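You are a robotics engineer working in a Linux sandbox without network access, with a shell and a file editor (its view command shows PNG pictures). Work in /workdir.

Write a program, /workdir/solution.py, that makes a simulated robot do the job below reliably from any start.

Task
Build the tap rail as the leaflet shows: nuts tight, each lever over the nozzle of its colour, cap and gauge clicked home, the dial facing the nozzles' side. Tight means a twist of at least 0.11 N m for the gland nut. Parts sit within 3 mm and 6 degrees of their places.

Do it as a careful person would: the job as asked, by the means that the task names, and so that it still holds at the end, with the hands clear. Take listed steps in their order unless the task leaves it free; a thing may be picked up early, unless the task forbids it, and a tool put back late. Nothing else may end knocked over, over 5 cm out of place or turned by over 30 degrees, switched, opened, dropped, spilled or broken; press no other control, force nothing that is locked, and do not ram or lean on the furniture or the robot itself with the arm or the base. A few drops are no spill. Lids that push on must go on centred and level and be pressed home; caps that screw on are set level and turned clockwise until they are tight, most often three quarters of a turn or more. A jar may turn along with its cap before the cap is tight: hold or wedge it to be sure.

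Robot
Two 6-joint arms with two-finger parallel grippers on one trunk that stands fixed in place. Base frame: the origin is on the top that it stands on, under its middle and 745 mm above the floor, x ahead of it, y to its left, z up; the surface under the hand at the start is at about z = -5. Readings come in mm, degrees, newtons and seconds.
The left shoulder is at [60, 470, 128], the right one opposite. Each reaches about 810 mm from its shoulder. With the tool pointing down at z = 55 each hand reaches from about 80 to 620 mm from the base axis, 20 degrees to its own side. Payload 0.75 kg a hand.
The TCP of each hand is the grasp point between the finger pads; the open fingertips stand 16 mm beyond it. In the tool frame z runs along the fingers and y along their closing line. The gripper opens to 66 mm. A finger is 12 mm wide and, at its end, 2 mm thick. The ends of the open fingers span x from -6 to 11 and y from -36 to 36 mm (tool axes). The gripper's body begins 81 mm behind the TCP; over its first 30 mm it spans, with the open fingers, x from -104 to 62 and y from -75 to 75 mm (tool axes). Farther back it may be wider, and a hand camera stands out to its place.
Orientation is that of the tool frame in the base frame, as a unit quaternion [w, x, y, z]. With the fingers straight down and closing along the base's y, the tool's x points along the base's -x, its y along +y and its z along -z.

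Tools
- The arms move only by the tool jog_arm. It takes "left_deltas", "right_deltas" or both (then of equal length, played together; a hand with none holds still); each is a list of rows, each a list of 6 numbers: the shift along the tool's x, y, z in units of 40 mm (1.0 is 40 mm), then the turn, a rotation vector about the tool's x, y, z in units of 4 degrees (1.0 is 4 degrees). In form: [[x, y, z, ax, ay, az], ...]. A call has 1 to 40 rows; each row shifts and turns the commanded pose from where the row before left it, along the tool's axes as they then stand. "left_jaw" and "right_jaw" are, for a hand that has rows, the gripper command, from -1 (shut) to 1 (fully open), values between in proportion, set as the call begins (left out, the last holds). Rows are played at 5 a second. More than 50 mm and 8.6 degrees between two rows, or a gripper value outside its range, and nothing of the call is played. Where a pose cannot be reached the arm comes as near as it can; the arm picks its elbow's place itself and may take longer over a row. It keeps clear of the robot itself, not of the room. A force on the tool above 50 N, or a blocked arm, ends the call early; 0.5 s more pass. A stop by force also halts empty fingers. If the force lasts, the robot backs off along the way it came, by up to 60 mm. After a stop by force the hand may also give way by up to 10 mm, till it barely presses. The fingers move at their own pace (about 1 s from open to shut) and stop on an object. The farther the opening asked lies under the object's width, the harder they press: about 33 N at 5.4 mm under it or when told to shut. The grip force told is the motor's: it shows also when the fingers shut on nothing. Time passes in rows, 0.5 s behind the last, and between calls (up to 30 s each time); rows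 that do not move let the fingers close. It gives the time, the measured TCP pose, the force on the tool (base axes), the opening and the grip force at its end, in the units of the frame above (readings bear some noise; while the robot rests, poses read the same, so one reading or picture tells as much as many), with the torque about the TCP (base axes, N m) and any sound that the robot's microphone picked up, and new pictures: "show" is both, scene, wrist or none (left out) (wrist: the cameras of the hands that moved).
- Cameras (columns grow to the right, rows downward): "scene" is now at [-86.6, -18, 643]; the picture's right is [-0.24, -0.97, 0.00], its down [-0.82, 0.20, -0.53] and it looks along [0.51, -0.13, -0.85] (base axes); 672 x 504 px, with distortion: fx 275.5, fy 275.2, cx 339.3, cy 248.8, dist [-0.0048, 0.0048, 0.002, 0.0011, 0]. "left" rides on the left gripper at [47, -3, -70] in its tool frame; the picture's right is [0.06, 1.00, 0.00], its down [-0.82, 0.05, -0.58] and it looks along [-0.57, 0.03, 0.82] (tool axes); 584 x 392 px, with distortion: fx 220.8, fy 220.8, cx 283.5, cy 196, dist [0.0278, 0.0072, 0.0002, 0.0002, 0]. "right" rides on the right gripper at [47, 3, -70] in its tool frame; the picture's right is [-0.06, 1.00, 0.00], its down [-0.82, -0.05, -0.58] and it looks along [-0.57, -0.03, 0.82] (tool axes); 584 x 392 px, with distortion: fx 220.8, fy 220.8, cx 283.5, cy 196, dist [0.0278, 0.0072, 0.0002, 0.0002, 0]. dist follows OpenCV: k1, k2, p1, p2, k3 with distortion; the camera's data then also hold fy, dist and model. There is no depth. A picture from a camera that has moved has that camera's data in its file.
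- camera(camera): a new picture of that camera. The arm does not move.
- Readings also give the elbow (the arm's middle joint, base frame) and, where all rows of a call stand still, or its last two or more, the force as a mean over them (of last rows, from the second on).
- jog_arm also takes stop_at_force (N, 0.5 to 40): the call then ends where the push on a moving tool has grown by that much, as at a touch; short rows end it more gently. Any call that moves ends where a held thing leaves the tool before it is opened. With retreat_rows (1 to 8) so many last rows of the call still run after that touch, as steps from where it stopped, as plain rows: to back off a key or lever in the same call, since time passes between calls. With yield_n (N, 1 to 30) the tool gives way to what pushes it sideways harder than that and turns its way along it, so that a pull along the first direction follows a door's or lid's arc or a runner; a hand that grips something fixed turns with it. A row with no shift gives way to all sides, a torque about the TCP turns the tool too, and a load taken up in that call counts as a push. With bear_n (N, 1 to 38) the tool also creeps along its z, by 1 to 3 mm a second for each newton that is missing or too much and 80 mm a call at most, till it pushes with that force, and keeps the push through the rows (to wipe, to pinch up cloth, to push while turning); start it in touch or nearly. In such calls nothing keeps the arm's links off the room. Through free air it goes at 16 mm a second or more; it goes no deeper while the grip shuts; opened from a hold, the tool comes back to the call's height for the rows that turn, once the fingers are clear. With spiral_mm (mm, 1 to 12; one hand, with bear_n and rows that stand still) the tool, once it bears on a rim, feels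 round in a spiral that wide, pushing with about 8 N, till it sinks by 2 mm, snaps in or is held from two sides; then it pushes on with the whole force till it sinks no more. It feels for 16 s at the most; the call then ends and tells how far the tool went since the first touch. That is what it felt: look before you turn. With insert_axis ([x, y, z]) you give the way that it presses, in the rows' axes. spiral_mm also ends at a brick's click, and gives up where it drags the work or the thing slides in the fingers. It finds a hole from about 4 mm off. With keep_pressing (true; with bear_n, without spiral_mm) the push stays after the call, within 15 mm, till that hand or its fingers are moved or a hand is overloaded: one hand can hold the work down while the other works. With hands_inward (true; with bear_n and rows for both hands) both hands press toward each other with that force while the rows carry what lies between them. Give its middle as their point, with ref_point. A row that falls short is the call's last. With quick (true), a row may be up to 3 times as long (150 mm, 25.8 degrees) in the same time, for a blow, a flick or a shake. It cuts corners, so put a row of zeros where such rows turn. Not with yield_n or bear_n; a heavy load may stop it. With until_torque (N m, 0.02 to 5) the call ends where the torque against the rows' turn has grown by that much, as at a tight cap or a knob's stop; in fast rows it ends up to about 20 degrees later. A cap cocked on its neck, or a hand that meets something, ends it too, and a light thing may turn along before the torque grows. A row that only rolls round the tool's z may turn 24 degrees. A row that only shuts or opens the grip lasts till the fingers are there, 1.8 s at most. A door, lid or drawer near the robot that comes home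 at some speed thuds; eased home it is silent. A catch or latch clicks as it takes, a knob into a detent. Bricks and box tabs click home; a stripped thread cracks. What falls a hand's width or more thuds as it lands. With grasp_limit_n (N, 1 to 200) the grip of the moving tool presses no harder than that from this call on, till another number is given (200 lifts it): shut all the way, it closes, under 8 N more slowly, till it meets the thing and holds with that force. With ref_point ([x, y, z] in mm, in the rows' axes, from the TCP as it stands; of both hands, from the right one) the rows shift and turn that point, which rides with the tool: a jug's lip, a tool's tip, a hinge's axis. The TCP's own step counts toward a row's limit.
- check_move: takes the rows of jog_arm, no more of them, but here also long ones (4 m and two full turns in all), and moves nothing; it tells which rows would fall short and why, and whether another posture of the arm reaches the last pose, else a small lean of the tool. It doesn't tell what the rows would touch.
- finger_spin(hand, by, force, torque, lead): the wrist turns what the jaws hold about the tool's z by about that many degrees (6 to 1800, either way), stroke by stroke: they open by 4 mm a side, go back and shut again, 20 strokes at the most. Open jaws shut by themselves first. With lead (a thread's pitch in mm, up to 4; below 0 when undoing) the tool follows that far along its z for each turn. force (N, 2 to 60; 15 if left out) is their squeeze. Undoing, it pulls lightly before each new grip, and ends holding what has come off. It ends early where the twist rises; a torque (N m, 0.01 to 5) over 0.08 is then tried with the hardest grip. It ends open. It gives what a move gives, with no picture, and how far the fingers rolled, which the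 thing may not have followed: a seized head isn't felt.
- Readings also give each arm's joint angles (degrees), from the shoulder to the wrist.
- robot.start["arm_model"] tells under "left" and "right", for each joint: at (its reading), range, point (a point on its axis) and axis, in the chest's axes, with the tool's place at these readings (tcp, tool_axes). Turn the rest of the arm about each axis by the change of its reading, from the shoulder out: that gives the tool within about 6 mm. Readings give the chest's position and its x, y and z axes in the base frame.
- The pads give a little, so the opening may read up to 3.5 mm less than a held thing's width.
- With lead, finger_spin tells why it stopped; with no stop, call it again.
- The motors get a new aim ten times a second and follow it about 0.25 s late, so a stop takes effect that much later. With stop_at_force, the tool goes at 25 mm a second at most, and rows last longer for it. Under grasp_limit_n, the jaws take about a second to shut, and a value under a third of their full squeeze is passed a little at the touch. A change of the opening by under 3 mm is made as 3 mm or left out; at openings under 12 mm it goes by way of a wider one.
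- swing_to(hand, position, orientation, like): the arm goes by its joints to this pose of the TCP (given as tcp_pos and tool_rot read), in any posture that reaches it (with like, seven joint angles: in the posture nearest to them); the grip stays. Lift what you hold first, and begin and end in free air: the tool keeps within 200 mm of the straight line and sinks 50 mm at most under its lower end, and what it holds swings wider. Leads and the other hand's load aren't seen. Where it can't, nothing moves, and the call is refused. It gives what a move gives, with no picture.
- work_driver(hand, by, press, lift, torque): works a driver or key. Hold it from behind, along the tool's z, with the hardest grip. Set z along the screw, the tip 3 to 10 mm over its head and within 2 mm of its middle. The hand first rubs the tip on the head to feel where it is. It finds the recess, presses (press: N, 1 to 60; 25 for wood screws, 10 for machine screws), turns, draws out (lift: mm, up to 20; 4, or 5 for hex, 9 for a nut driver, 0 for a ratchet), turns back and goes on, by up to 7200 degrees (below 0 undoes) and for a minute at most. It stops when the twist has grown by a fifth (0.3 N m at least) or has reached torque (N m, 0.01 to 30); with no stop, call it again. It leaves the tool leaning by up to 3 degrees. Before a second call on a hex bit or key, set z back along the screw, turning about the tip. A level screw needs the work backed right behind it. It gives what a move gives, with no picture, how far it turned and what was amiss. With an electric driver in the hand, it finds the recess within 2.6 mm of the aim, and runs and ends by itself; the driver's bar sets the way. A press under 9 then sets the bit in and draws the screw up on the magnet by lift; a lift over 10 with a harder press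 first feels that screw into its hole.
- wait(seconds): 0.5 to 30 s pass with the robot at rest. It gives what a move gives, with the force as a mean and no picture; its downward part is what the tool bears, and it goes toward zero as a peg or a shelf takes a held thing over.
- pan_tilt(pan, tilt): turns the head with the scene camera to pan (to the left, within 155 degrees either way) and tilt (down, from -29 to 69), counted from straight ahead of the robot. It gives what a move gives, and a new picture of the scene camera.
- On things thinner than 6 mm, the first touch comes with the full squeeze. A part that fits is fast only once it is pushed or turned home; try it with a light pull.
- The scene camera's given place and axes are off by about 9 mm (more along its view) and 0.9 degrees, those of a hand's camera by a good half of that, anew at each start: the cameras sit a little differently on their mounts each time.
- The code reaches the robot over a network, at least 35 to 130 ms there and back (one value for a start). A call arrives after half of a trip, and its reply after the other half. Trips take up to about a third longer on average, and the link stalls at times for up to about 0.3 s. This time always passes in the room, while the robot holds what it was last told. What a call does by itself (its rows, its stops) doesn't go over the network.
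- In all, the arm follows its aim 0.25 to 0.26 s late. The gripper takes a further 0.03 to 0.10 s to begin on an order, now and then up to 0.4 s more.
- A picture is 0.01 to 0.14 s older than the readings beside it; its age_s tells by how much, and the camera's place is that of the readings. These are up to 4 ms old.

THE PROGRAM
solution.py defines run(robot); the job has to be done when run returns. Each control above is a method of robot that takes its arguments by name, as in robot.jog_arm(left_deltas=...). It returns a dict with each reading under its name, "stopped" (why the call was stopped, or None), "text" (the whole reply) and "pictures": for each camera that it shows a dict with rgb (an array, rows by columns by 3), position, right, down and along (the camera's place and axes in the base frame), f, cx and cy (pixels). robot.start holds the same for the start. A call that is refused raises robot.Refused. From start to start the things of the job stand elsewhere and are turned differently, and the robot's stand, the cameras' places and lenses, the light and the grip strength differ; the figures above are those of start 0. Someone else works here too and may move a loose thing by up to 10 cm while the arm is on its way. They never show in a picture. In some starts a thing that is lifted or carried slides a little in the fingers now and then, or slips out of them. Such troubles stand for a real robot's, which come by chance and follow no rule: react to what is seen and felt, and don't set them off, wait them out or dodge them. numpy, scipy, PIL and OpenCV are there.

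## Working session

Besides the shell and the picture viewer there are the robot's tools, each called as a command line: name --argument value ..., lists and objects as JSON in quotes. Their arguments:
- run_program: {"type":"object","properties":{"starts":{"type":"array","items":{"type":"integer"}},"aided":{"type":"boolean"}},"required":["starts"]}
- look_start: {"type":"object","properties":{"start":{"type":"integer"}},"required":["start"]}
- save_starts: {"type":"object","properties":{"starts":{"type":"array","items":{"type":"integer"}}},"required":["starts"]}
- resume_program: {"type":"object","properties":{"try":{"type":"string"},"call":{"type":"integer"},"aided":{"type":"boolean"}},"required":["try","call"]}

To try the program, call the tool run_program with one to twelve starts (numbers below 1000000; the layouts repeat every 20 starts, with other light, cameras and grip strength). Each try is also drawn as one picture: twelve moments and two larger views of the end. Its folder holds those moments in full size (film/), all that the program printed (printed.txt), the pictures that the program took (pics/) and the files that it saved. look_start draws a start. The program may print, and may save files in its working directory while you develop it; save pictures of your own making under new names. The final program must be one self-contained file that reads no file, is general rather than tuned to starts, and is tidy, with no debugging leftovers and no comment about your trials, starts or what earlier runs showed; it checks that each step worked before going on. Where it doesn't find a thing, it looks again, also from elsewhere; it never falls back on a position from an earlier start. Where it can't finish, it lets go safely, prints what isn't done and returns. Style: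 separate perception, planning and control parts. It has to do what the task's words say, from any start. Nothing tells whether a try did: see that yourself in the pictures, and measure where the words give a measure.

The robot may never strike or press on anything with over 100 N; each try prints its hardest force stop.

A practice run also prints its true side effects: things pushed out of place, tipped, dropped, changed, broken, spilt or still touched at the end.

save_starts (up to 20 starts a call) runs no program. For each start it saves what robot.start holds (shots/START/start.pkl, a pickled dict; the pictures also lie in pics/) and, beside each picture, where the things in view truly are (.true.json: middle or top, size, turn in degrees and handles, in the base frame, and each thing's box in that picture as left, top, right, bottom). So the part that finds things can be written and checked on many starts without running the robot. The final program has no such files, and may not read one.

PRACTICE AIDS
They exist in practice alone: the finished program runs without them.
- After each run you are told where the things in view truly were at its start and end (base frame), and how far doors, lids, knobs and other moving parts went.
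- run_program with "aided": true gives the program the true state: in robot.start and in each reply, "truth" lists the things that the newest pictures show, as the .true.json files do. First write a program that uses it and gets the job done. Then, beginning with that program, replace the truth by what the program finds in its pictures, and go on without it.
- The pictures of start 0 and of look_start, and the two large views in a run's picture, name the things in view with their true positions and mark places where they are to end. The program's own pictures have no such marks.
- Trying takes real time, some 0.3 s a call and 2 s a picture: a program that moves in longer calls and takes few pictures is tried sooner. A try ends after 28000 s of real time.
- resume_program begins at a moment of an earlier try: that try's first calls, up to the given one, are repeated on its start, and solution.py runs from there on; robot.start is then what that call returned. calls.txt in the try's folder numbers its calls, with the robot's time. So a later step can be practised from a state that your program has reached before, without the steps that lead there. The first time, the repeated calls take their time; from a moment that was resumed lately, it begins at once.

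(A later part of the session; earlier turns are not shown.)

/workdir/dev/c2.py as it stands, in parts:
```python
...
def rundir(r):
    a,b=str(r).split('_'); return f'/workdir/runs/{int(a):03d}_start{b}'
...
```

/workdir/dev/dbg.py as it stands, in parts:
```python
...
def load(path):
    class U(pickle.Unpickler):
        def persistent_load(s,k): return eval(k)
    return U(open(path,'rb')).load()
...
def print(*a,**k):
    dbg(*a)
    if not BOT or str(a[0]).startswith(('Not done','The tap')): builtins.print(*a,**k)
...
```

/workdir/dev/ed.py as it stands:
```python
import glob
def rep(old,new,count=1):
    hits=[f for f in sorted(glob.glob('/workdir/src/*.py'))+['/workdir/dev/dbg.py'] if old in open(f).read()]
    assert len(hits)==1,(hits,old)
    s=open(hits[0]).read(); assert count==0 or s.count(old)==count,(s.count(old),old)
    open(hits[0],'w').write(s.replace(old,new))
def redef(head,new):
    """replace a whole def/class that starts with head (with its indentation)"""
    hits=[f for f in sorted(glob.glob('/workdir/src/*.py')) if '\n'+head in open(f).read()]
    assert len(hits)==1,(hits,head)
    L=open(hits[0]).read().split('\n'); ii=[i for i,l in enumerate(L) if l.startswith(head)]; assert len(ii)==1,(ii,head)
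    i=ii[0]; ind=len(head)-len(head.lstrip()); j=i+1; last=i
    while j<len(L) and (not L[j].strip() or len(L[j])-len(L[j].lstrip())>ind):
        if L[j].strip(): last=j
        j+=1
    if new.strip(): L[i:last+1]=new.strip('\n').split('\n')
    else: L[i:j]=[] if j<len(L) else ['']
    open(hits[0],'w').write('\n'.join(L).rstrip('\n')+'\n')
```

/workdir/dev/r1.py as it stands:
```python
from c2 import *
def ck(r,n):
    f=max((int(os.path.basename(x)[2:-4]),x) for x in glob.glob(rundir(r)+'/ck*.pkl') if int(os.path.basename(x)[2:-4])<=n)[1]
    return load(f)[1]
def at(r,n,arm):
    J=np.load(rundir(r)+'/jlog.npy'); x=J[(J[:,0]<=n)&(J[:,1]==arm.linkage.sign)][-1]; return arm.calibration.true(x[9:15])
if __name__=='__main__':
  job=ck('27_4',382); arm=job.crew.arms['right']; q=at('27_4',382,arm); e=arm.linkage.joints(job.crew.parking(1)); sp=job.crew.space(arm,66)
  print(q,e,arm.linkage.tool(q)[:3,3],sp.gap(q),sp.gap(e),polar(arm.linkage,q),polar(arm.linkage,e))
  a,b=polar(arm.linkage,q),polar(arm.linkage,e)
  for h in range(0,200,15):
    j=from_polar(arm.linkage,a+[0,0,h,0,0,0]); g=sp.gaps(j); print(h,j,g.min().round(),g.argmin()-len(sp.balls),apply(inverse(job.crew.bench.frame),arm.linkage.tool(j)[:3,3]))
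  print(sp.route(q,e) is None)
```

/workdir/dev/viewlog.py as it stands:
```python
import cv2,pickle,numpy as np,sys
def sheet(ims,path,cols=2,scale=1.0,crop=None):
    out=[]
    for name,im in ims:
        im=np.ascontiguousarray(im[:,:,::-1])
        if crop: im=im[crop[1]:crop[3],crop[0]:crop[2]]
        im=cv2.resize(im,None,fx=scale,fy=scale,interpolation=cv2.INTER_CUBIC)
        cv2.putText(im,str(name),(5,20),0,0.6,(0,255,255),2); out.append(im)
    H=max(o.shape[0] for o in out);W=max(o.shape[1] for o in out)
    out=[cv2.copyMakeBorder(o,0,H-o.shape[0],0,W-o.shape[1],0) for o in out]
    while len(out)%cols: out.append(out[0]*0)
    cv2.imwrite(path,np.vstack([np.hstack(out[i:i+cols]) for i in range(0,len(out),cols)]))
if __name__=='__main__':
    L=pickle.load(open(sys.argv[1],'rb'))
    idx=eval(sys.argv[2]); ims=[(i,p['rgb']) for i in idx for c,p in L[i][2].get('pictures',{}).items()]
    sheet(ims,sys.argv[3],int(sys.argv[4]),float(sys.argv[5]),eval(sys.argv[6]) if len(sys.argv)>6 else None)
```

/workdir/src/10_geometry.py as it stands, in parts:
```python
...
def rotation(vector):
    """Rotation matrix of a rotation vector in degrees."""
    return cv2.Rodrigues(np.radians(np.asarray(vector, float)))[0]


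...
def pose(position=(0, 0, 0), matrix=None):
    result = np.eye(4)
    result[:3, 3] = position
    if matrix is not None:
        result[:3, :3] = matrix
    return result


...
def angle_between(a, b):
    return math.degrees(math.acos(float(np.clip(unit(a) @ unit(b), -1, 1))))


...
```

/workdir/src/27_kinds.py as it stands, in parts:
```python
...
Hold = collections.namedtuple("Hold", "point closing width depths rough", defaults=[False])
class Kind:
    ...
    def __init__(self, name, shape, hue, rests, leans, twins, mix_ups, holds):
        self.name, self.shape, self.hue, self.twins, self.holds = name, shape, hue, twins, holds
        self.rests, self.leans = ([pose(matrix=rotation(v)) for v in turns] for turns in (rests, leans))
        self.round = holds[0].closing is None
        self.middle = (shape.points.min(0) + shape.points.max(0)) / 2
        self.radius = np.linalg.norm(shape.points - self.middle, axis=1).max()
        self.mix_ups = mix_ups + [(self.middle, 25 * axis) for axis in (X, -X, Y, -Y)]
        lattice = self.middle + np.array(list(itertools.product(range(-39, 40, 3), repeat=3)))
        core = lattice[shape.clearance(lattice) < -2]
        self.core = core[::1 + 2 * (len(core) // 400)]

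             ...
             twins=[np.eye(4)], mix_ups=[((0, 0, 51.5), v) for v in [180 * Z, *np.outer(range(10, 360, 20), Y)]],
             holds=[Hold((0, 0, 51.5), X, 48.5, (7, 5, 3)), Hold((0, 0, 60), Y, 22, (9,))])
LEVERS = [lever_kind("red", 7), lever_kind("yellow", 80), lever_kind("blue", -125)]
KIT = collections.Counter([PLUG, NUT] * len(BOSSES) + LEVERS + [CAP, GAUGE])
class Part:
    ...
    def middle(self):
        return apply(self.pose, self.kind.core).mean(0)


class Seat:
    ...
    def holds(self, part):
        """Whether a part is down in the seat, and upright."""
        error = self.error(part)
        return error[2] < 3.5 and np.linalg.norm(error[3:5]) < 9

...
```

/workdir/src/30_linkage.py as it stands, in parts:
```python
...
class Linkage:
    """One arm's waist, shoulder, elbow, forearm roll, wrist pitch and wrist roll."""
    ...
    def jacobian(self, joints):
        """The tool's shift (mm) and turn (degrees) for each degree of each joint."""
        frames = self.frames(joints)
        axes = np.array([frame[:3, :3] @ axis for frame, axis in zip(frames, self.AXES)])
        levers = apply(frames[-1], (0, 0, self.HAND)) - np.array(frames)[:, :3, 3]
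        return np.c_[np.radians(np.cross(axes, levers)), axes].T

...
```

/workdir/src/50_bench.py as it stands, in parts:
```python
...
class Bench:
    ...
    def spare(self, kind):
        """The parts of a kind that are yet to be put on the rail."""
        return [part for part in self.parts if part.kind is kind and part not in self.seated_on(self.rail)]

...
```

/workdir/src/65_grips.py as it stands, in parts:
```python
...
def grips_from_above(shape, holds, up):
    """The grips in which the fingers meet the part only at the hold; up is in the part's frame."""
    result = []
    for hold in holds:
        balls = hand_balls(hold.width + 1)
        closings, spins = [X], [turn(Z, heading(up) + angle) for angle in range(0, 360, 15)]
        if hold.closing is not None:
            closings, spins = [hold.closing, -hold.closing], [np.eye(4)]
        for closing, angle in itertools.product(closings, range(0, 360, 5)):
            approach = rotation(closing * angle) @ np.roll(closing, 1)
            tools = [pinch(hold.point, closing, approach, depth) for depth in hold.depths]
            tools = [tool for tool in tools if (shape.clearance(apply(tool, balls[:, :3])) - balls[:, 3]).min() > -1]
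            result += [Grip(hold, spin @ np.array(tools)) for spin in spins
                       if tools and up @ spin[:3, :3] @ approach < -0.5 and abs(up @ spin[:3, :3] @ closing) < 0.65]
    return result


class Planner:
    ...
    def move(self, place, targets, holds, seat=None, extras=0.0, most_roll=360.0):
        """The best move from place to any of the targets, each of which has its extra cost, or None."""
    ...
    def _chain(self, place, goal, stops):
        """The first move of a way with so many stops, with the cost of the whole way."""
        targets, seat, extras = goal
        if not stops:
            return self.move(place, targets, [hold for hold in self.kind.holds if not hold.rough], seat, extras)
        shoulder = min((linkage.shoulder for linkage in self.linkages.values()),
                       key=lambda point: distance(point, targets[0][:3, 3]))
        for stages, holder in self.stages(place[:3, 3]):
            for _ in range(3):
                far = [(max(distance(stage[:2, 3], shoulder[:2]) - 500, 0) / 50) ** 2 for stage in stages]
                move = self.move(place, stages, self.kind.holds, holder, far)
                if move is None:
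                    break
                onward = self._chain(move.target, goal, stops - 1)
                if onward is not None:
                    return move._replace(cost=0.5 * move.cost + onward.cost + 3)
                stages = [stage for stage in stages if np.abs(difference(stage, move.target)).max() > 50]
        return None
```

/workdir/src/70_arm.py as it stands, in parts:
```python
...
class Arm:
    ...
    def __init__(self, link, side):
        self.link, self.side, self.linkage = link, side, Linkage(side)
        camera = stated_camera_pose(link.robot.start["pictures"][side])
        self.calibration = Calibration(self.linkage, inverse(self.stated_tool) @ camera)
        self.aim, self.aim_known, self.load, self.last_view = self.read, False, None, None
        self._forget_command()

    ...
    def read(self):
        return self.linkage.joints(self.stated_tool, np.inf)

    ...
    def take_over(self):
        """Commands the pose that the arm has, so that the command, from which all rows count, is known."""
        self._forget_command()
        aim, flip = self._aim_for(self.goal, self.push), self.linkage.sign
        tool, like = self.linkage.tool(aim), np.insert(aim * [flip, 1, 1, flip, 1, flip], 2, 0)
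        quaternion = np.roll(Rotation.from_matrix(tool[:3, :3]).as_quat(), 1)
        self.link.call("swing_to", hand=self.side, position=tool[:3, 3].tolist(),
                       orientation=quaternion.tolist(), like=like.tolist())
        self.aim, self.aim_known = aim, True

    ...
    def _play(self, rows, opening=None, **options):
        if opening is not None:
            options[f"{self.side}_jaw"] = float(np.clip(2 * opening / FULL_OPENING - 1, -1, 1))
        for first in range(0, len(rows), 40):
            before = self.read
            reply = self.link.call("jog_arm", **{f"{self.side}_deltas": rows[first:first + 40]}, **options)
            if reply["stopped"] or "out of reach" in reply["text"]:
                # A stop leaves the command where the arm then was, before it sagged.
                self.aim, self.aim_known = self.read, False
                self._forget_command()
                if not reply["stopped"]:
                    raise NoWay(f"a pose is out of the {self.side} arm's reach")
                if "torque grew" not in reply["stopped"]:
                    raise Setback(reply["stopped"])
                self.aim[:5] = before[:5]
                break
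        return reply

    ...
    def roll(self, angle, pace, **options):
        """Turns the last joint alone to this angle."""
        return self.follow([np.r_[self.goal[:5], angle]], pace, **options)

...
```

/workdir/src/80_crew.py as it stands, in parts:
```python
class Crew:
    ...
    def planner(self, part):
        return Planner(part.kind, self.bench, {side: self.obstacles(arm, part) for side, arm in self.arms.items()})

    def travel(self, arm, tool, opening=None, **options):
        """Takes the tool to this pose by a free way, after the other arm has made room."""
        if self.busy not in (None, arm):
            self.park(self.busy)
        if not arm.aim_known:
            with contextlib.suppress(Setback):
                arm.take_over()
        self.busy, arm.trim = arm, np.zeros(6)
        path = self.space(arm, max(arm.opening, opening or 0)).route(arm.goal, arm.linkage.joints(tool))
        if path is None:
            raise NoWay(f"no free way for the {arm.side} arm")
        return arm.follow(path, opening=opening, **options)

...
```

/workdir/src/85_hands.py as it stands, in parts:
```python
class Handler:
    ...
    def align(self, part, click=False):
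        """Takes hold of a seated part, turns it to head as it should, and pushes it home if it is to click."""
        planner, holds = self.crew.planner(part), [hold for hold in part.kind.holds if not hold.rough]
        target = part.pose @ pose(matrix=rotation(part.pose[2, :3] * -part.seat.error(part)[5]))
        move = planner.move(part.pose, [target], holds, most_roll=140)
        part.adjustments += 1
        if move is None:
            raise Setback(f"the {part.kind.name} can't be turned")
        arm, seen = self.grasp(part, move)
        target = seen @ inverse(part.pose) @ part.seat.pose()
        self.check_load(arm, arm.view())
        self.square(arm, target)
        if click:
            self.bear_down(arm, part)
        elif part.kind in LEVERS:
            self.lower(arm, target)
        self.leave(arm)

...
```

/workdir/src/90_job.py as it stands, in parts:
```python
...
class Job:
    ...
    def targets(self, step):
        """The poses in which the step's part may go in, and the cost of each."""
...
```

```bash
cd /workdir/dev && cat > d1.py <<'E'
from c2 import *
np.set_printoptions(suppress=True,linewidth=220,precision=1)
J=np.load(rundir(sys.argv[1])+'/jlog.npy'); sg=int(sys.argv[2])
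calls=open(rundir(sys.argv[1])+'/calls.txt').read().split('\n')
print([l[:30] for l in calls if 'swing' in l])
L=Linkage('right' if sg>0 else 'left')
for x in J[(J[:,1]==sg)&(J[:,2]>=int(sys.argv[3]))]:
    print(int(x[0]),int(x[2]),'q',x[9:15].round(),'joints-goal-trim',x[21:27]-x[27:33],'cart',L.jacobian(x[9:15])@(x[21:27]-x[27:33]))
E
python d1.py 30_19 1 10 | cut -c1-200
```

```text
['1 0.8 s swing_to', '3 3.7 s swing_to', '225 481.8 s swing_to', '330 669.4 s swing_to', '405 786.7 s swing_to', '422 813.8 s swing_to']
4 12 q [ 19. -28. 107.  -0. 101.  19.] joints-goal-trim [ 0.2  0.3 -0.3 -0.  -0.2  0.2] cart [ 1.8  1.4  0.2  0.  -0.1  0. ]
8 15 q [ 65.  40.  35.   0. 105.  91.] joints-goal-trim [ 0.1 -0.2  0.4  0.2 -0.4 -0. ] cart [-1.5  1.  -0.1  0.2  0.1  0.2]
9 12 q [ 51.  26.  72.  20.  74. 134.] joints-goal-trim [-0.1 -0.  -0.3 -0.1  0.1  0.1] cart [ 1.3  0.1  1.7  0.1 -0.2 -0.1]
10 18 q [62. 10. 99.  0. 45. 42.] joints-goal-trim [-0.1 -0.1 -0.1  0.1  0.1 -0.2] cart [ 0.7 -0.2  1.1  0.  -0.1  0.1]
11 10 q [ 73.  30.  68. -20.  77.  17.] joints-goal-trim [-0.1 -0.  -0.1  0.1  0.3 -0.1] cart [-0.1 -0.7  0.4 -0.1  0.2 -0. ]
12 10 q [ 63.  40.  50.  -0.  89. -47.] joints-goal-trim [ 0.   0.1 -0.2 -0.   0.1  0. ] cart [-0.1  0.5  0.1  0.  -0.   0. ]
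13 11 q [  53.   11.   97.   20.   49. -117.] joints-goal-trim [ 0.1  0.1 -0.4 -0.3  0.4  0.2] cart [-0.2  0.7  0.7 -0.2 -0.1  0.2]
14 11 q [  68.   31.   66.   -9.   78. -140.] joints-goal-trim [-0.  -0.2  0.3 -0.1 -0.1  0.1] cart [ 0.1 -0.7  0.7  0.1 -0.1 -0.1]
15 12 q [ 64.  39.  54.  -0.  86. -76.] joints-goal-trim [ 0.1 -0.1 -0.1 -0.1  0.2  0. ] cart [-0.5 -0.2  1.2 -0.1 -0.1  0.1]
16 16 q [  8. -19. 113.   0.  85. -92.] joints-goal-trim [ 0.  -0.  -0.3  0.2  0.2 -0.2] cart [ 0.1  0.6  1.3  0.1 -0.   0.2]
20 10 q [  4.  22.  63.  -0.  94. -90.] joints-goal-trim [-0.2 -0.1  0.2  0.  -0.2  0.1] cart [-0.1 -2.  -0.1  0.  -0.1 -0.3]
21 11 q [ 37. -12. 106.  -0.  84.   2.] joints-goal-trim [ 0.1 -0.3 -0.2 -0.   0.2  0. ] cart [-0.7  0.4  2.3  0.2 -0.2  0.1]
27 14 q [28. 43. 46.  0. 89. 79.] joints-goal-trim [-0.  -0.1  0.   0.1  0.2 -0.2] cart [-0.5 -0.5  1.1  0.   0.1  0.2]
28 13 q [ 16.  35.  64.   0.  65. 119.] joints-goal-trim [-0.1 -0.3  0.4  0.1 -0.   0.4] cart [-1.2 -0.9  0.3  0.1  0.1 -0.5]
31 15 q [ 19. -29. 107.  -0. 100.  21.] joints-goal-trim [ 0.1 -0.   0.1 -0.1 -0.1  0.1] cart [ 0.   0.3 -0.6 -0.1 -0.   0.1]
162 38 q [  69.   30.   71.   -0.   77. -158.] joints-goal-trim [ 0.1 -0.4  0.5 -0.1 -0.5 -0.4] cart [-0.6 -0.3  0.7  0.3 -0.3  0.5]
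167 20 q [ 69.  33.  75.  -1.  71. 163.] joints-goal-trim [-0.   0.   0.  -0.1  0.   0.2] cart [ 0.2 -0.4 -0.4 -0.1 -0.  -0.2]
170 24 q [  69.   33.   75.   -1.   71. -157.] joints-goal-trim [-0.  -0.1  0.1 -0.1  0.1  0.2] cart [ 0.1 -0.8  0.3 -0.1 -0.1 -0.2]
174 20 q [ 69.  33.  75.  -0.  71. 163.] joints-goal-trim [-0.   0.   0.1 -0.1  0.1  0. ] cart [ 0.1 -0.9 -0.7 -0.2 -0.   0. ]
177 24 q [  69.   33.   75.   -0.   71. -157.] joints-goal-trim [ 0.1 -0.   0.1 -0.1  0.   0.2] cart [-0.5 -0.6 -0.5 -0.1 -0.  -0.2]
181 20 q [ 69.  33.  76.  -0.  70. 162.] joints-goal-trim [ 0.2 -0.1  0.3 -0.1 -0.2 -0.4] cart [-1.1 -0.2 -0.4  0.  -0.1  0.6]
184 24 q [  69.   33.   76.   -1.   70. -157.] joints-goal-trim [ 0.   0.1  0.2 -0.2  0.   0.3] cart [ 0.  -1.  -1.3 -0.3 -0.1 -0.2]
189 16 q [ 69.  33.  75.  -0.  71. -20.] joints-goal-trim [0. 0. 0. 0. 0. 0.] cart [0. 0. 0. 0. 0. 0.]
226 14 q [ 19. -28. 106.  -0. 101.  21.] joints-goal-trim [-0.1  0.4 -0.4  0.   0.1  0.2] cart [ 1.4  0.3  0.6 -0.   0.1 -0.3]
425 26 q [  37.   -7.  125.    1.   60. -145.] joints-goal-trim [-0.4  0.4 -0.8 -0.1  0.4 -0.4] cart [ 3.8  0.1  1.6 -0.1 -0.1  0.1]
432 17 q [ 69.  29.  70.   1.  78. -21.] joints-goal-trim [-0.2  0.8 -1.6  0.1  0.9 -0.3] cart [ 2.6  2.8  1.5 -0.1  0.1  0.1]
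448 15 q [ 19. -28. 106.  -0. 100.  21.] joints-goal-trim [ 0.   0.8 -0.4  0.  -0.2 -0.3] cart [ 3.7  1.4 -0.7 -0.   0.1  0.3]
465 17 q [ 25.  -5. 123.  -0.  61. -82.] joints-goal-trim [-0.2  0.8 -0.9  0.1  0.5 -0.1] cart [ 3.2  0.3 -0.  -0.1  0.4 -0.1]
472 14 q [ 62.  37.  56.   1.  84. -34.] joints-goal-trim [-0.2  0.3 -1.1  0.3  0.8 -0.2] cart [ 1.2  1.   3.2  0.2  0.2 -0. ]
487 15 q [ 19. -28. 106.  -0. 101.  21.] joints-goal-trim [-0.2  0.9 -0.9 -0.1  0.2 -0.4] cart [ 4.   0.3  1.3 -0.1  0.1  0.2]
490 12 q [ 43.  17.  94. -10.  63.  67.] joints-goal-trim [-0.1  0.5 -0.5  0.1 -0.  -0.2] cart [ 2.   1.2 -1.   0.   0.   0.1]
497 20 q [ 54.  42.  48.   7.  81. -43.] joints-goal-trim [-0.4  0.5 -0.9  0.2  0.5 -0.5] cart [ 3.8 -1.1  0.4  0.   0.1  0.1]
516 10 q [ 44.  35.  52.  24.  81. -10.] joints-goal-trim [-0.2  1.  -2.  -0.3  1.2  0.4] cart [ 4.2 -0.4  1.5 -0.4 -0.  -0.1]
517 13 q [ 19. -28. 106.   0. 101.  20.] joints-goal-trim [-0.3  0.6 -0.8  0.1  0.2 -0.6] cart [2.9 0.1 1.8 0.1 0.  0.3]
520 22 q [ 53.  26.  59.   1.  81. -90.] joints-goal-trim [-0.4  0.5 -1.2  0.3  0.7 -0.4] cart [ 3.3 -0.2  1.8  0.1  0.2  0.1]
521 15 q [55. 20. 69.  0. 77.  2.] joints-goal-trim [-0.5  0.2 -0.9  0.1  0.5 -0.4] cart [ 3.8 -0.7  3.   0.2 -0.1 -0.1]
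522 14 q [ 64.  38.  37.  -0. 103.  94.] joints-goal-trim [-0.4  0.4 -1.2  0.   0.6 -0.4] cart [ 3.7 -0.5  2.3  0.2 -0.1  0. ]
525 17 q [ 45.  37.  62.  -3.  89. -13.] joints-goal-trim [-0.4  0.8 -1.7  0.1  1.  -0.4] cart [ 4.1  0.3  1.8  0.   0.2 -0.1]
532 24 q [ 54.  41.  49.   6.  81. 142.] joints-goal-trim [-0.4  0.9 -1.9  0.1  1.  -0.5] cart [ 4.7  0.6  1.4  0.1 -0.   0.2]
546 11 q [53. 15. 89.  1. 45. 90.] joints-goal-trim [-0.4  0.4 -1.1  0.2  0.6 -0.4] cart [ 4.9  0.4  2.5  0.  -0.1 -0.1]
547 15 q [ 44.  35.  55.  25.  79. -11.] joints-goal-trim [-0.4  1.  -1.9 -0.   1.2  0.2] cart [ 4.6 -0.6  1.1 -0.2  0.2 -0.1]
548 13 q [ 19. -27. 106.   0. 100.  21.] joints-goal-trim [-0.1  1.4 -1.3  0.1 -0.1  0. ] cart [ 6.7  2.1  1.7  0.1  0.  -0.2]
551 21 q [ 49.  33.  47.  -0.  99. -90.] joints-goal-trim [-0.3  0.4 -0.9 -0.1  0.3 -0.2] cart [ 3.1 -0.5  1.5  0.1 -0.2 -0. ]
552 14 q [55. 20. 70.  0. 77.  2.] joints-goal-trim [-0.4  0.3 -1.1  0.1  0.5 -0.2] cart [ 3.8  0.3  3.5  0.2 -0.2 -0.1]
553 14 q [ 64.  37.  38.  -0. 103.  94.] joints-goal-trim [-0.3  0.9 -1.9 -0.   0.9 -0.7] cart [ 3.5  0.5  1.9  0.1 -0.1  0.3]
557 26 q [  24.   43.   75.   59.   72. -116.] joints-goal-trim [-0.2  0.6 -1.2 -0.4  0.2  0.4] cart [ 4.3 -0.3 -0.4 -0.2 -0.3 -0.1]
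565 25 q [  83.   26.   90.  -28.   31. -134.] joints-goal-trim [-0.1 -0.1 -0.2  0.2  0.1 -0.6] cart [ 0.7  0.5  1.4 -0.  -0.2  0.3]
575 40 q [ 19. -28. 106.  -0. 101.  21.] joints-goal-trim [-0.3  0.9 -1.2 -0.1  0.2 -0.4] cart [ 4.6  0.1  2.9 -0.  -0.1  0.1]
625 15 q [ 74.  24.  74.  -0.  81. 151.] joints-goal-trim [-0.6  0.2 -0.5 -0.1  0.2 -0.7] cart [ 5.3  0.   1.   0.1 -0.1  0.1]
637 27 q [ 22.   2.  93.  -0.  83. -91.] joints-goal-trim [-0.3  0.6 -0.7 -0.1  0.  -0.2] cart [ 4.3 -0.8 -0.1 -0.  -0.1 -0.1]
639 13 q [24. -3. 99. -0. 82.  2.] joints-goal-trim [-0.4  0.6 -0.7  0.  -0.3 -0.5] cart [ 5.1 -0.3 -0.2  0.1 -0.3  0.1]
641 15 q [31. 19. 69. -0. 91. 95.] joints-goal-trim [-0.3  0.8 -1.3 -0.1  0.6 -0.3] cart [ 4.1 -0.5  0.1 -0.2  0.1 -0. ]
643 27 q [ 22.   2.  93.  -0.  84. -91.] joints-goal-trim [-0.2  0.8 -1.2 -0.1  0.5 -0.3] cart [ 4.1 -0.2  1.2 -0.1  0.1  0.1]
645 14 q [ 13.  -7. 103.  -0.  82.   2.] joints-goal-trim [-0.1  0.8 -0.9 -0.   0.  -0.4] cart [ 4.6  0.6  0.2 -0.  -0.1  0.3]
646 13 q [31. 19. 69. -0. 90. 95.] joints-goal-trim [-0.2  0.6 -1.  -0.1  0.4 -0.3] cart [ 3.1 -0.1 -0.  -0.1  0.   0.1]
648 27 q [ 21.   2.  93.   0.  84. -91.] joints-goal-trim [-0.3  0.8 -1.1  0.1  0.1 -0.3] cart [ 5.2  0.5  0.2  0.1 -0.1 -0. ]
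650 14 q [ 13.  -6. 103.   0.  82.   1.] joints-goal-trim [-0.3  1.  -1.2  0.1  0.3 -0.7] cart [ 5.4 -0.1  0.9  0.1  0.1  0.3]
651 13 q [31. 19. 69.  0. 91. 95.] joints-goal-trim [-0.2  0.8 -1.2  0.1  0.6 -0.3] cart [ 3.4  0.3  0.3 -0.   0.1  0.1]
653 27 q [ 22.   2.  93.  -0.  84. -90.] joints-goal-trim [-0.   0.6 -0.8  0.   0.1  0.2] cart [ 3.3  1.4  0.   0.  -0.  -0.2]
655 14 q [ 13.  -7. 103.  -0.  82.   2.] joints-goal-trim [ 0.   0.8 -0.8 -0.  -0.1  0.1] cart [ 4.2  1.2 -0.3 -0.  -0.1 -0. ]
656 13 q [31. 19. 69.  0. 91. 95.] joints-goal-trim [-0.2  1.  -1.6  0.2  0.8 -0.3] cart [3.7 1.2 0.9 0.  0.2 0.1]
658 27 q [ 22.   2.  93.   0.  84. -90.] joints-goal-trim [-0.1  0.9 -0.9  0.1  0.1 -0.1] cart [ 4.   1.2 -1.1  0.   0.1 -0. ]
660 14 q [ 13.  -7. 103.   0.  82.   2.] joints-goal-trim [-0.1  0.5 -0.5  0.1 -0.2 -0.3] cart [ 3.5  0.7 -0.3  0.1 -0.2  0.2]
661 13 q [32. 19. 69. -0. 90. 95.] joints-goal-trim [ 0.1  0.6 -1.  -0.1  0.4  0. ] cart [ 2.3  1.8  0.9 -0.  -0.1  0.1]
663 27 q [ 22.   2.  93.  -0.  84. -91.] joints-goal-trim [-0.1  0.6 -0.9  0.   0.2 -0.1] cart [ 3.6  0.8  0.8  0.  -0.  -0. ]
665 14 q [ 13.  -7. 103.   0.  82.   1.] joints-goal-trim [-0.   0.9 -0.8  0.1 -0.2 -0.6] cart [ 5.1  1.4 -0.6  0.1 -0.2  0.6]
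666 13 q [32. 19. 70.  0. 90. 95.] joints-goal-trim [-0.   0.5 -0.7  0.2  0.2 -0.5] cart [ 1.7  1.6 -0.8  0.1  0.2  0.5]
668 27 q [ 22.   2.  93.   0.  84. -90.] joints-goal-trim [-0.   0.6 -0.7  0.2  0.1  0. ] cart [ 2.6  1.8 -0.7  0.2  0.1 -0. ]
670 14 q [ 13.  -7. 104.   0.  82.   2.] joints-goal-trim [ 0.1  0.5 -0.3  0.1 -0.4 -0.3] cart [ 3.2  1.5 -1.3  0.1 -0.2  0.4]
671 13 q [32. 19. 69.  0. 90. 95.] joints-goal-trim [ 0.   0.8 -1.   0.1  0.3 -0. ] cart [ 2.3  2.4 -1.3  0.   0.2  0.1]
673 27 q [ 22.   2.  93.   0.  84. -91.] joints-goal-trim [-0.1  0.7 -0.7  0.2  0.1 -0.3] cart [ 2.9  1.4 -0.8  0.2  0.1  0.2]
675 14 q [ 13.  -7. 104.   0.  82.   2.] joints-goal-trim [ 0.1  0.5 -0.3  0.1 -0.3 -0.2] cart [ 2.6  1.6 -1.2  0.1 -0.1  0.3]
676 13 q [32. 19. 70.  0. 90. 95.] joints-goal-trim [ 0.1  0.7 -0.7  0.1  0.  -0.2] cart [ 2.1  2.5 -1.7  0.1  0.1  0.3]
678 27 q [ 22.   2.  94.   0.  83. -91.] joints-goal-trim [-0.   0.6 -0.3  0.1 -0.3 -0.1] cart [ 2.7  1.3 -2.1  0.1  0.   0.1]
680 14 q [ 13.  -7. 103.   0.  82.   2.] joints-goal-trim [ 0.   0.9 -0.5  0.2 -0.3 -0.3] cart [ 3.9  1.8 -2.4  0.2  0.2  0.3]
681 13 q [32. 19. 69.  0. 90. 95.] joints-goal-trim [-0.   0.7 -0.9  0.3  0.4 -0.3] cart [ 1.7  1.7 -0.9  0.1  0.3  0.2]
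683 12 q [ 66.   2. 110.   2.  37.  88.] joints-goal-trim [ 0.   0.2 -0.2  0.6 -0.1 -0.8] cart [-0.6  2.   0.2  0.2  0.1  0.4]
686 10 q [ 73.   4. 115.   3.  29.  79.] joints-goal-trim [ 0.2  0.4 -0.4  0.5 -0.2 -0.4] cart [-1.7  3.3 -0.3  0.3  0.2  0.3]
687 19 q [ 22.   2.  94.   0.  83. -91.] joints-goal-trim [ 0.1  0.7 -0.5  0.4 -0.1 -0.3] cart [ 2.4  2.9 -1.8  0.3  0.2  0.4]
689 14 q [ 14.  -7. 104.   0.  81.   2.] joints-goal-trim [ 0.2  0.7 -0.4  0.2 -0.7 -0.4] cart [ 4.3  2.6 -2.1  0.2 -0.3  0.6]
690 13 q [32. 19. 70.  0. 90. 95.] joints-goal-trim [-0.1  0.7 -0.8  0.2  0.1 -0.3] cart [ 2.5  1.6 -1.5  0.1  0.2  0.2]
692 27 q [ 22.   1.  94.   0.  83. -90.] joints-goal-trim [ 0.   0.4 -0.1  0.3 -0.4 -0.1] cart [ 1.6  2.2 -1.7  0.4  0.   0.1]
694 14 q [ 13.  -7. 104.   0.  82.   2.] joints-goal-trim [ 0.1  0.4 -0.1  0.2 -0.6 -0.5] cart [ 2.5  1.7 -2.   0.2 -0.2  0.5]
695 13 q [32. 19. 70.  0. 90. 95.] joints-goal-trim [ 0.3  0.2  0.1  0.1 -0.3 -0.4] cart [-0.4  2.7 -2.5  0.1  0.1  0.7]
697 27 q [ 22.   1.  94.   0.  83. -91.] joints-goal-trim [ 0.1  0.5 -0.1  0.2 -0.3 -0.6] cart [ 1.4  1.9 -2.2  0.2  0.1  0.6]
699 14 q [ 13.  -7. 104.   0.  82.   1.] joints-goal-trim [ 0.1  0.6 -0.2  0.3 -0.6 -0.7] cart [ 2.8  2.3 -2.5  0.3 -0.   0.8]
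700 13 q [32. 19. 70.  0. 90. 94.] joints-goal-trim [ 0.   0.3  0.1  0.4 -0.4 -0.7] cart [ 0.4  1.9 -3.   0.3  0.2  0.7]
702 27 q [ 22.   2.  94.   0.  83. -91.] joints-goal-trim [ 0.1  0.6 -0.4  0.5 -0.1 -0.6] cart [ 1.9  3.1 -2.   0.4  0.3  0.6]
704 14 q [ 13.  -7. 104.   0.  81.   1.] joints-goal-trim [-0.1  0.4  0.2  0.3 -0.9 -0.9] cart [ 2.5  1.3 -3.2  0.3 -0.3  0.8]
705 13 q [32. 19. 70.  0. 90. 94.] joints-goal-trim [ 0.1  0.3  0.   0.4 -0.3 -0.7] cart [-0.2  2.7 -2.4  0.3  0.2  0.9]
707 27 q [ 22.   1.  94.   0.  83. -91.] joints-goal-trim [ 0.   0.4  0.2  0.4 -0.6 -0.5] cart [ 1.2  2.1 -3.6  0.3  0.2  0.5]
709 14 q [ 13.  -7. 104.   0.  81.   1.] joints-goal-trim [-0.   0.5  0.2  0.3 -0.8 -1.2] cart [ 2.2  1.7 -3.5  0.3 -0.   1.1]
710 13 q [32. 19. 71.  0. 89. 94.] joints-goal-trim [ 0.2  0.2  0.4  0.3 -0.7 -0.6] cart [-0.3  3.4 -3.7  0.3  0.   0.9]
712 27 q [ 22.   1.  94.   0.  83. -91.] joints-goal-trim [ 0.2  0.2  0.2  0.4 -0.6 -0.9] cart [ 0.4  2.8 -2.7  0.4  0.   1. ]
714 14 q [ 14.  -7. 104.   0.  81.   1.] joints-goal-trim [ 0.1  0.4  0.5  0.3 -1.  -1. ] cart [ 1.6  2.2 -5.   0.3 -0.   1.1]
715 13 q [32. 19. 71.  0. 89. 94.] joints-goal-trim [ 0.2  0.2  0.3  0.3 -0.5 -0.7] cart [-0.7  2.8 -2.7  0.2  0.1  1. ]
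717 27 q [ 22.   1.  94.   0.  83. -91.] joints-goal-trim [ 0.   0.4  0.1  0.5 -0.6 -0.8] cart [ 1.3  2.3 -3.3  0.4  0.1  0.8]
719 14 q [ 13.  -7. 104.   0.  81.   1.] joints-goal-trim [ 0.   0.5  0.2  0.4 -0.9 -0.9] cart [ 2.4  2.3 -3.8  0.4 -0.2  0.9]
720 13 q [32. 18. 71.  0. 89. 95.] joints-goal-trim [ 0.4 -0.1  0.8  0.4 -0.8 -0.5] cart [-2.7  3.9 -3.1  0.4  0.1  0.9]
722 27 q [ 22.   1.  94.   0.  83. -91.] joints-goal-trim [ 0.1  0.2  0.3  0.5 -0.6 -1. ] cart [ 0.4  2.6 -2.8  0.5  0.   1. ]
724 14 q [ 13.  -7. 105.   0.  81.   1.] joints-goal-trim [-0.1  0.4  0.6  0.4 -1.2 -1.3] cart [ 1.8  1.6 -5.3  0.4 -0.2  1.2]
725 13 q [32. 18. 71.  0. 89. 94.] joints-goal-trim [ 0.4 -0.1  0.7  0.4 -0.6 -0.9] cart [-2.4  3.6 -2.6  0.4  0.1  1.3]
727 27 q [ 22.   1.  95.   0.  83. -92.] joints-goal-trim [ 0.1  0.2  0.5  0.5 -0.8 -1.2] cart [-0.1  2.8 -3.7  0.5  0.   1.3]
729 14 q [ 13.  -7. 104.   0.  81.   1.] joints-goal-trim [-0.1  0.5  0.2  0.4 -0.9 -1.5] cart [ 2.4  1.9 -4.   0.4 -0.   1.3]
730 13 q [32. 18. 71.  0. 89. 94.] joints-goal-trim [ 0.4  0.2  0.5  0.5 -0.7 -1. ] cart [-1.8  4.6 -3.8  0.4  0.2  1.4]
732 27 q [ 22.   1.  95.   0.  83. -92.] joints-goal-trim [ 0.3  0.1  0.6  0.5 -0.9 -1.3] cart [-0.8  3.9 -4.1  0.5  0.   1.6]
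734 14 q [ 13.  -7. 105.   1.  81.   1.] joints-goal-trim [ 0.1  0.3  0.7  0.5 -1.3 -1.3] cart [ 1.3  2.9 -5.6  0.6 -0.1  1.3]
735 13 q [32. 18. 71.  0. 89. 94.] joints-goal-trim [ 0.3 -0.1  1.1  0.5 -1.1 -1.1] cart [-2.2  3.8 -4.5  0.5  0.1  1.4]
737 12 q [ 18. -28. 108.   1.  99.  19.] joints-goal-trim [-1.3  0.1  1.   0.6 -1.1 -2.4] cart [ 2.5 -2.  -5.5  0.5  0.1  1.2]
```

```bash
cd /workdir/dev && awk '$1>=398 && $1<=426' ../runs/030_start19/log.txt | cut -c1-220; sed -n '420,426p' ../runs/030_start19/calls.txt; python jl.py 30_19 416 426 | cut -c1-200
```

```text
398 more err [2.6 1.3 0.7 -0.0 -0.3 2.9] F [-0.1 1.1 -12.1] T 0.20 w 31.70 roll 74
399 more err [3.8 2.0 1.1 -0.1 -0.3 1.9] F [-0.3 1.7 -7.5] T -0.01 w 31.00 roll 76
400 more err [4.0 2.1 1.1 -0.1 -0.2 2.6] F [3.0 -2.4 -6.8] T 0.11 w 30.80 roll 77
401   ! jog_arm stopped in row 1 (left hand): the held thing left the tool; the commanded pose is now the measured one
401 nut of the blue tap, tight: the left arm was stopped: stopped in row 1 (left hand): the held thing left the tool; the commanded pose is now the measured one
401 SETBACK _play < _play2 < _play3 < follow < roll < stroke < screw_down < settle < advance < do
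406 inspect gland nut q 0.83 167 [0.2 0.1 -5.0 1.1 0.8 -2.4] yaw3 tilt1 T[-0.3 1.4 3.8] yaw-106 tilt0
406 sits gland nut [0.1 -0.1 -3.2 1.0 -0.1 -2.5]
412   ! jog_arm stopped in row 3 (left hand): the torque grew by the amount asked; the commanded pose is now the measured one
412 stroke err [0.0 0.0 0.0 0.0 0.0 0.0] F [-3.0 3.2 -0.9] T -0.11 w 34.60 roll -159
413 more err [-0.0 -0.1 -0.0 -0.0 -0.0 1.2] F [5.2 -8.2 -4.8] T 0.06 w 34.60 roll -159
414 more err [-0.0 -0.1 -0.0 -0.1 0.1 1.8] F [0.7 -1.5 -8.8] T 0.15 w 34.60 roll -159
415 more err [-0.1 -0.1 -0.0 0.0 0.0 2.3] F [-0.4 -1.8 -9.5] T 0.22 w 34.60 roll -158
416 more err [-0.2 0.1 0.4 0.1 0.1 2.9] F [-4.1 5.5 -15.9] T 0.33 w 34.50 roll -157
421 inspect gland nut q 0.94 134 [0.2 -0.3 1.1 -1.3 -0.8 0.3] yaw3 tilt1 T[-0.4 2.3 2.7] yaw-106 tilt0
421 sits gland nut [0.3 -0.4 -2.1 -0.4 -0.7 -2.2]
421 ===== red lever over its nozzle real 914 cpu 104 sim 812.8
423 inspect taper plug q 0.89 83 [-0.1 0.4 0.5 -0.4 0.9 179.2] yaw-179 tilt0 T[0.9 -0.3 2.6] yaw-175 tilt0
423 sits taper plug [-0.2 -0.2 0.4 -0.3 -0.4 -4.3]
423 MOVE red lever [306.5 -290.6 7.4] right hold (0 0 7) tilts 1 0 open 35.90 to [241.5 -5.6 61.5] seat cost 0.59 cpu 105
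425 locate red lever q 0.91 187 [0.7 -0.2 -0.0 -0.3 -0.1 -0.1] yaw94 tilt0 T[1.4 1.6 2.6] yaw94 tilt0
426 locate red lever q 0.82 187 [0.2 0.1 -0.2 -0.2 -0.1 -0.2] yaw93 tilt0 T[1.2 1.5 2.8] yaw94 tilt0
420 810.7 s jog_arm
421 812.8 s jog_arm
422 813.8 s swing_to
423 817.1 s jog_arm
424 821.0 s jog_arm
425 826.7 s jog_arm
426 828.6 s jog_arm
416 1 tip [373.   11.   34.6] q [ -55.    47.3   49.6   -1.7   84.  -158.6] aim-read [ 0.  -1.6 -0.3  0.  -0.3  3.1] F [ -4.1   5.5 -15.9]
417 1 tip [373.   11.   34.6] q [ -55.    47.3   49.6   -1.7   84.  -158.8] aim-read [-0.  -1.5 -0.5  0.   0.   0.2] F [ -3.4   3.5 -14. ]
418 3 tip [374.4   9.6  38.6] q [ -55.    47.2   49.    -1.6   84.3 -159.3] aim-read [ 0.  -1.4  0.1 -0.1 -0.3  0.6] F [ 0.4 -1.7 -2.9]
419 1 tip [375.7   8.7  42.5] q [ -55.1   47.1   48.5   -1.5   84.4 -160.1] aim-read [ 0.  -1.3 -0.1 -0.1 -0.2  0.8] F [ 0.6 -1.3 -3.3]
420 3 tip [375.9   8.7  42.5] q [ -55.1   47.1   48.4   -1.3   84.5 -160.2] aim-read [ 0.  -1.4  0.  -0.2 -0.2  1. ] F [ 0.9 -1.3 -4. ]
421 8 tip [375.3   8.5 121.7] q [ -55.1   46.2   35.    -1.4   97.6 -160.3] aim-read [-0.   0.8 -0.6 -0.1  0.4  1.1] F [-6.9  9.9 -3.2]
423 14 tip [249.1  30.   82.8] q [-65.7   9.5 108.9  -4.1  32.3 -87.4] aim-read [-0.  -1.4 -0.2 -0.3 -0.5  0.3] F [ 2.3 -6.  -0.1]
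424 14 tip [247.7 403.8 261.6] q [-17.4 -29.4 108.   -1.9 101.5 -19.9] aim-read [ 0.2 -0.4 -1.2  0.1  0.8  0.2] F [ 1.  -1.3 -2.5]
425 26 tip [ 293.1 -289.    75.9] q [  37.5   -6.8  124.8    0.6   60.4 -144.5] aim-read [ 0.5 -0.4  0.7  0.3 -0.6  0.2] F [0.2 0.7 2.9]
426 6 tip [ 294.4 -286.1   33.4] q [  37.9   -1.7  128.4    0.4   51.6 -143.5] aim-read [ 0.3 -0.5  0.9  0.1 -0.7  0. ] F [0.7 0.7 3.6]
```

```bash
cd /workdir/dev && cat > e5.py <<'E'
from ed import *
# 1 command drift
rep("self.aim, self.aim_known, self.load, self.last_view = self.read, False, None, None","self.aim, self.rows_played, self.load, self.last_view = self.read, math.inf, None, None")
rep("self.aim, self.aim_known = aim, True","self.aim, self.rows_played = aim, 0")
rep("""        for first in range(0, len(rows), 40):
            before = self.read""","""        self.rows_played += len(rows)
        for first in range(0, len(rows), 40):
            before = self.read""")
rep("self.aim, self.aim_known = self.read, False","self.aim, self.rows_played = self.read, math.inf")
rep("        if not arm.aim_known:\n","        if arm is not self.busy or arm.rows_played > 80:\n")
# 2 gauge holds
rep("holds=[Hold((0, 0, 51.5), X, 48.5, (7, 5, 3)), Hold((0, 0, 60), Y, 22, (9,))])",
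"""holds=[Hold((0, 0, 51.5), X, 48.5, (7, 5, 3)), Hold((0, 0, 60), Y, 22, (9,))]
             + [Hold((0, 0, 51.5), rotation(Y * angle) @ X, 48.5, (7, 3, -2), True) for angle in range(-60, 61, 20)])""")
rep("approach = rotation(closing * angle) @ np.roll(closing, 1)","approach = rotation(closing * angle) @ (Z if closing[1] else Y)")
rep("""        self.round = holds[0].closing is None
""","""        self.round, self.fine_holds = holds[0].closing is None, [hold for hold in holds if not hold.rough]
""")
rep("return self.move(place, targets, [hold for hold in self.kind.holds if not hold.rough], seat, extras)","return self.move(place, targets, self.kind.fine_holds, seat, extras)")
rep("move = self.move(place, stages, self.kind.holds, holder, far)","move = self.move(place, stages, self.kind.fine_holds if holder else self.kind.holds, holder, far)")
rep("""        planner, holds = self.crew.planner(part), [hold for hold in part.kind.holds if not hold.rough]
""","")
rep("move = planner.move(part.pose, [target], holds, most_roll=140)","move = self.crew.planner(part).move(part.pose, [target], part.kind.fine_holds, most_roll=140)")
E
PYTHONPATH=. python3 e5.py; cat c2.py; cat > g2.py <<'E'
from r1 import *
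for r,n in (('30_19',636),('30_17',720),('30_17',95)):
    job=ck(r,n); b=job.crew.bench
    step=[s for s in job.steps if s not in job.done][0]; T,E=job.targets(step); print(r,step.name)
    for g in b.spare(step.seat.kind):
        pl=job.crew.planner(g)
        for stops in 0,1,2:
            t=time.time(); m=pl._chain(g.pose,(T,step.seat,E),stops)
            print('  ',g.middle.round(),round(angle_between(g.pose[:3,2],Z)),stops,m and (m.side,m.hold.closing,round(m.cost,1),m.target[:3,3].round(),m.seat is not None,round(angle_between((g.pose@m.tool)[:3,2],-Z)),round(angle_between((m.target@m.tool)[:3,2],-Z))),round(time.time()-t,1))
E
python g2.py
```

```text
import sys,pickle,json,time,glob,os
sys.path.insert(0,'/workdir/dev')
for _f in sorted(glob.glob('/workdir/src/*.py')): exec(compile(open(_f).read(),_f,'exec'))
exec(compile(open('/workdir/dev/dbg.py').read(),'/workdir/dev/dbg.py','exec'))
from viewlog import sheet
np.set_printoptions(suppress=True,linewidth=200,precision=2)
def toolpose(r,h):
    q=r[h+'_tool_rot']; return pose(r[h+'_tcp_pos'],Rotation.from_quat([*q[1:],q[0]]).as_matrix())
def overlay(shape,view,T,scale=3,pad=15,size=None,clutter=None,gamma=.7):
    e=match_edges(shape,T,view,2,clutter); uv=e.pixels
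    if len(uv)==0: uv=view.project(T[:3,3])[None].clip(0,view.size-1)
    lo=np.maximum(uv.min(0)-pad,0).astype(int);hi=(uv.max(0)+pad).astype(int)
    if size:
        c=(lo+hi)//2; r=max(hi-lo)//2+1; lo=np.maximum(c-r,0);hi=lo+2*r; scale=size/(2*r)
    im=(255*(view.rgb[lo[1]:hi[1],lo[0]:hi[0]]/255.)**gamma).astype(np.uint8)
    im=cv2.resize(im,None,fx=scale,fy=scale,interpolation=cv2.INTER_CUBIC)
    for p,o,t in zip((uv-lo+.5)*scale-.5,e.offset,e.trust):
        cv2.circle(im,(int(p[0]*16),int(p[1]*16)),18,(0,255,0) if abs(o)<.7 and t>.4 else (255,0,255),-1,cv2.LINE_AA,4)
    return im
def dark_mask(view):
    g=cv2.GaussianBlur(view.rgb.max(2).astype(np.float32),(0,0),1.5)
    m=(g<40).astype(np.uint8); m[:135]=0; m[:, 235:335]=0
    m=cv2.morphologyEx(m,cv2.MORPH_OPEN,np.ones((9,9),np.uint8))
    n,l=cv2.connectedComponents(m); keep=set(l[-1][l[-1]>0])|set(l[200:,0][l[200:,0]>0])|set(l[200:,-1][l[200:,-1]>0])
    return cv2.dilate(np.isin(l,list(keep)).astype(np.uint8),np.ones((7,7),np.uint8))>0
def geofit(make,g,free,obs,reaches=(4,3,3,2,2,2,1.5,1.5),sig=2.,quiet=False):
    """obs: list of dict(view,T,anchor,prior)"""
    g=dict(g); g0=dict(g)
    for reach in reaches:
        sh=make(g); H=np.zeros((len(free),)*2); b=np.zeros(len(free)); sh2=[make({**g,k:g[k]+.01}) for k in free]
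        for o in obs:
            v=o['view']; f=fit(sh,[v],o['T'],o['prior'],(reach,reach),anchor=o['anchor']); T=o['T']=f.pose; o['s']=f.support
            e=match_edges(sh,T,v,reach); eye=apply(inverse(T),v.eye); P0=sh.outline(eye)[0]; w0=visible_outline(sh,T,v)[0]
            if len(w0)==0: continue
            idx=np.argmin(((apply(T,P0)[None]-w0[:,None])**2).sum(2),1)
            G=np.stack([(((s2.outline(eye)[0]-P0)[idx]@T[:3,:3].T)/.01*e.jacobian[:,:3]).sum(1) for s2 in sh2],1); J=e.jacobian
            w=e.trust*e.length/8/((.3*reach)**2+e.offset**2)
            A=J.T@(w[:,None]*J)+o['prior'];B=J.T@(w[:,None]*G)
            H+=G.T@(w[:,None]*G)-B.T@np.linalg.solve(A,B); b+=G.T@(w*e.offset)-B.T@np.linalg.solve(A,J.T@(w*e.offset)-o['prior']@difference(T,o['anchor']))
        H+=np.eye(len(free))/sig**2; b-=np.array([g[k]-g0[k] for k in free])/sig**2
        for k,x in zip(free,np.linalg.solve(H,b)): g[k]+=1.3*x
    sd=np.sqrt(np.diag(np.linalg.inv(H)))
    if not quiet: print(' '.join(f'{k}={g[k]:.2f}({s:.1f})' for k,s in zip(free,sd)),'support',np.round([o['s'] for o in obs],2))
    return g
def plot(series,title='',size=(300,260),xr=None,yr=None):
    """series: (x,y,colour(s),style) style 'o','x','-'"""
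    W,H=size; im=np.full((H,W,3),255,np.uint8); xs=np.concatenate([np.ravel(s[0]) for s in series]); ys=np.concatenate([np.ravel(s[1]) for s in series])
    x0,x1=xr or (xs.min(),xs.max()+1e-6); y0,y1=yr or (ys.min(),ys.max()+1e-6); P=lambda x,y:(int(35+(x-x0)/(x1-x0)*(W-45)),int(H-20-(y-y0)/(y1-y0)*(H-45)))
    for lo,hi,ax in((x0,x1,0),(y0,y1,1)):
        st=10**np.floor(np.log10((hi-lo)/2.5)); st*=[k for k in(1,2,5,10) if (hi-lo)/st/k<8][0]
        for t in np.arange(np.ceil(lo/st)*st,hi,st):
            a,b=(P(t,y0),P(t,y1)) if ax==0 else (P(x0,t),P(x1,t)); cv2.line(im,a,b,(215,)*3); cv2.putText(im,f'{round(t,3):g}',(a[0]-8,H-5) if ax==0 else (0,a[1]+4),0,.36,(0,0,0))
    for x,y,c,st in series:
        p=[P(a,b) for a,b in zip(x,y)]; cs=c if np.ndim(c)==2 else [c]*len(p)
        if st=='-': cv2.polylines(im,[np.array(p)],False,c,1,cv2.LINE_AA)
        else:
            for q,k in zip(p,cs): k=tuple(int(u) for u in k); cv2.circle(im,q,3,k,-1) if st=='o' else cv2.drawMarker(im,q,k,cv2.MARKER_TILTED_CROSS,7,1)
    cv2.putText(im,title,(40,14),0,.45,(0,0,0)); return ('',im)

def rundir(r):
    a,b=str(r).split('_'); return f'/workdir/runs/{int(a):03d}_start{b}'
Note=collections.namedtuple('Note','run n label shape view pose old part')
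def notes(r,want=lambda n,label,part:True):
    for f in sorted(glob.glob(rundir(r)+'/notes*.pkl')):
        N,P=load(f); V={}
        for n,label,shape,(k,vp),T,old,part in N:
            if not want(n,label,part): continue
            if k not in V:
                p=dict(P[k]); p['rgb']=cv2.imdecode(p['rgb'],1); V[k]=View(p,vp); V[k].covered=np.unpackbits(p['covered']).reshape(V[k].covered.shape)>0; V[k].closing_line=p.get('cl',np.zeros(4)); V[k].half_gap=p.get('hg',0)
            yield Note(r,n,label,shape,V[k].seen_from(vp),T,old,part)
30_19 pressure gauge, clicked home
   [ 460. -320.   10.] 90 0 None 0.1
   [ 460. -320.   10.] 90 1 ('right', array([ 0.5 ,  0.  , -0.87]), np.float64(16.6), array([122.,  40.,   1.]), False, 5, 5) 0.8
   [ 460. -320.   10.] 90 2 ('right', array([ 0.5 ,  0.  , -0.87]), np.float64(19.6), array([122.,  40.,   1.]), False, 5, 5) 1.4
30_17 pressure gauge, clicked home
   [ 312. -349.   14.] 89 0 ('right', array([1., 0., 0.]), np.float64(9.2), array([153.,  44.,  22.]), True, 54, 35) 0.1
   [ 312. -349.   14.] 89 1 ('right', array([1., 0., 0.]), np.float64(28.5), array([ 358., -302.,    2.]), True, 54, 35) 0.2
   [ 312. -349.   14.] 89 2 ('right', array([1., 0., 0.]), np.float64(53.0), array([ 358., -302.,    2.]), True, 54, 35) 0.2
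30_17 plug of the blue tap
   [408. 223.  -0.] 87 0 ('left', None, np.float64(21.1), array([205.,  29.,  21.]), True, 16, 80) 0.3
   [408. 223.  -0.] 87 1 None 2.5
   [408. 223.  -0.] 87 2 None 0.8
```

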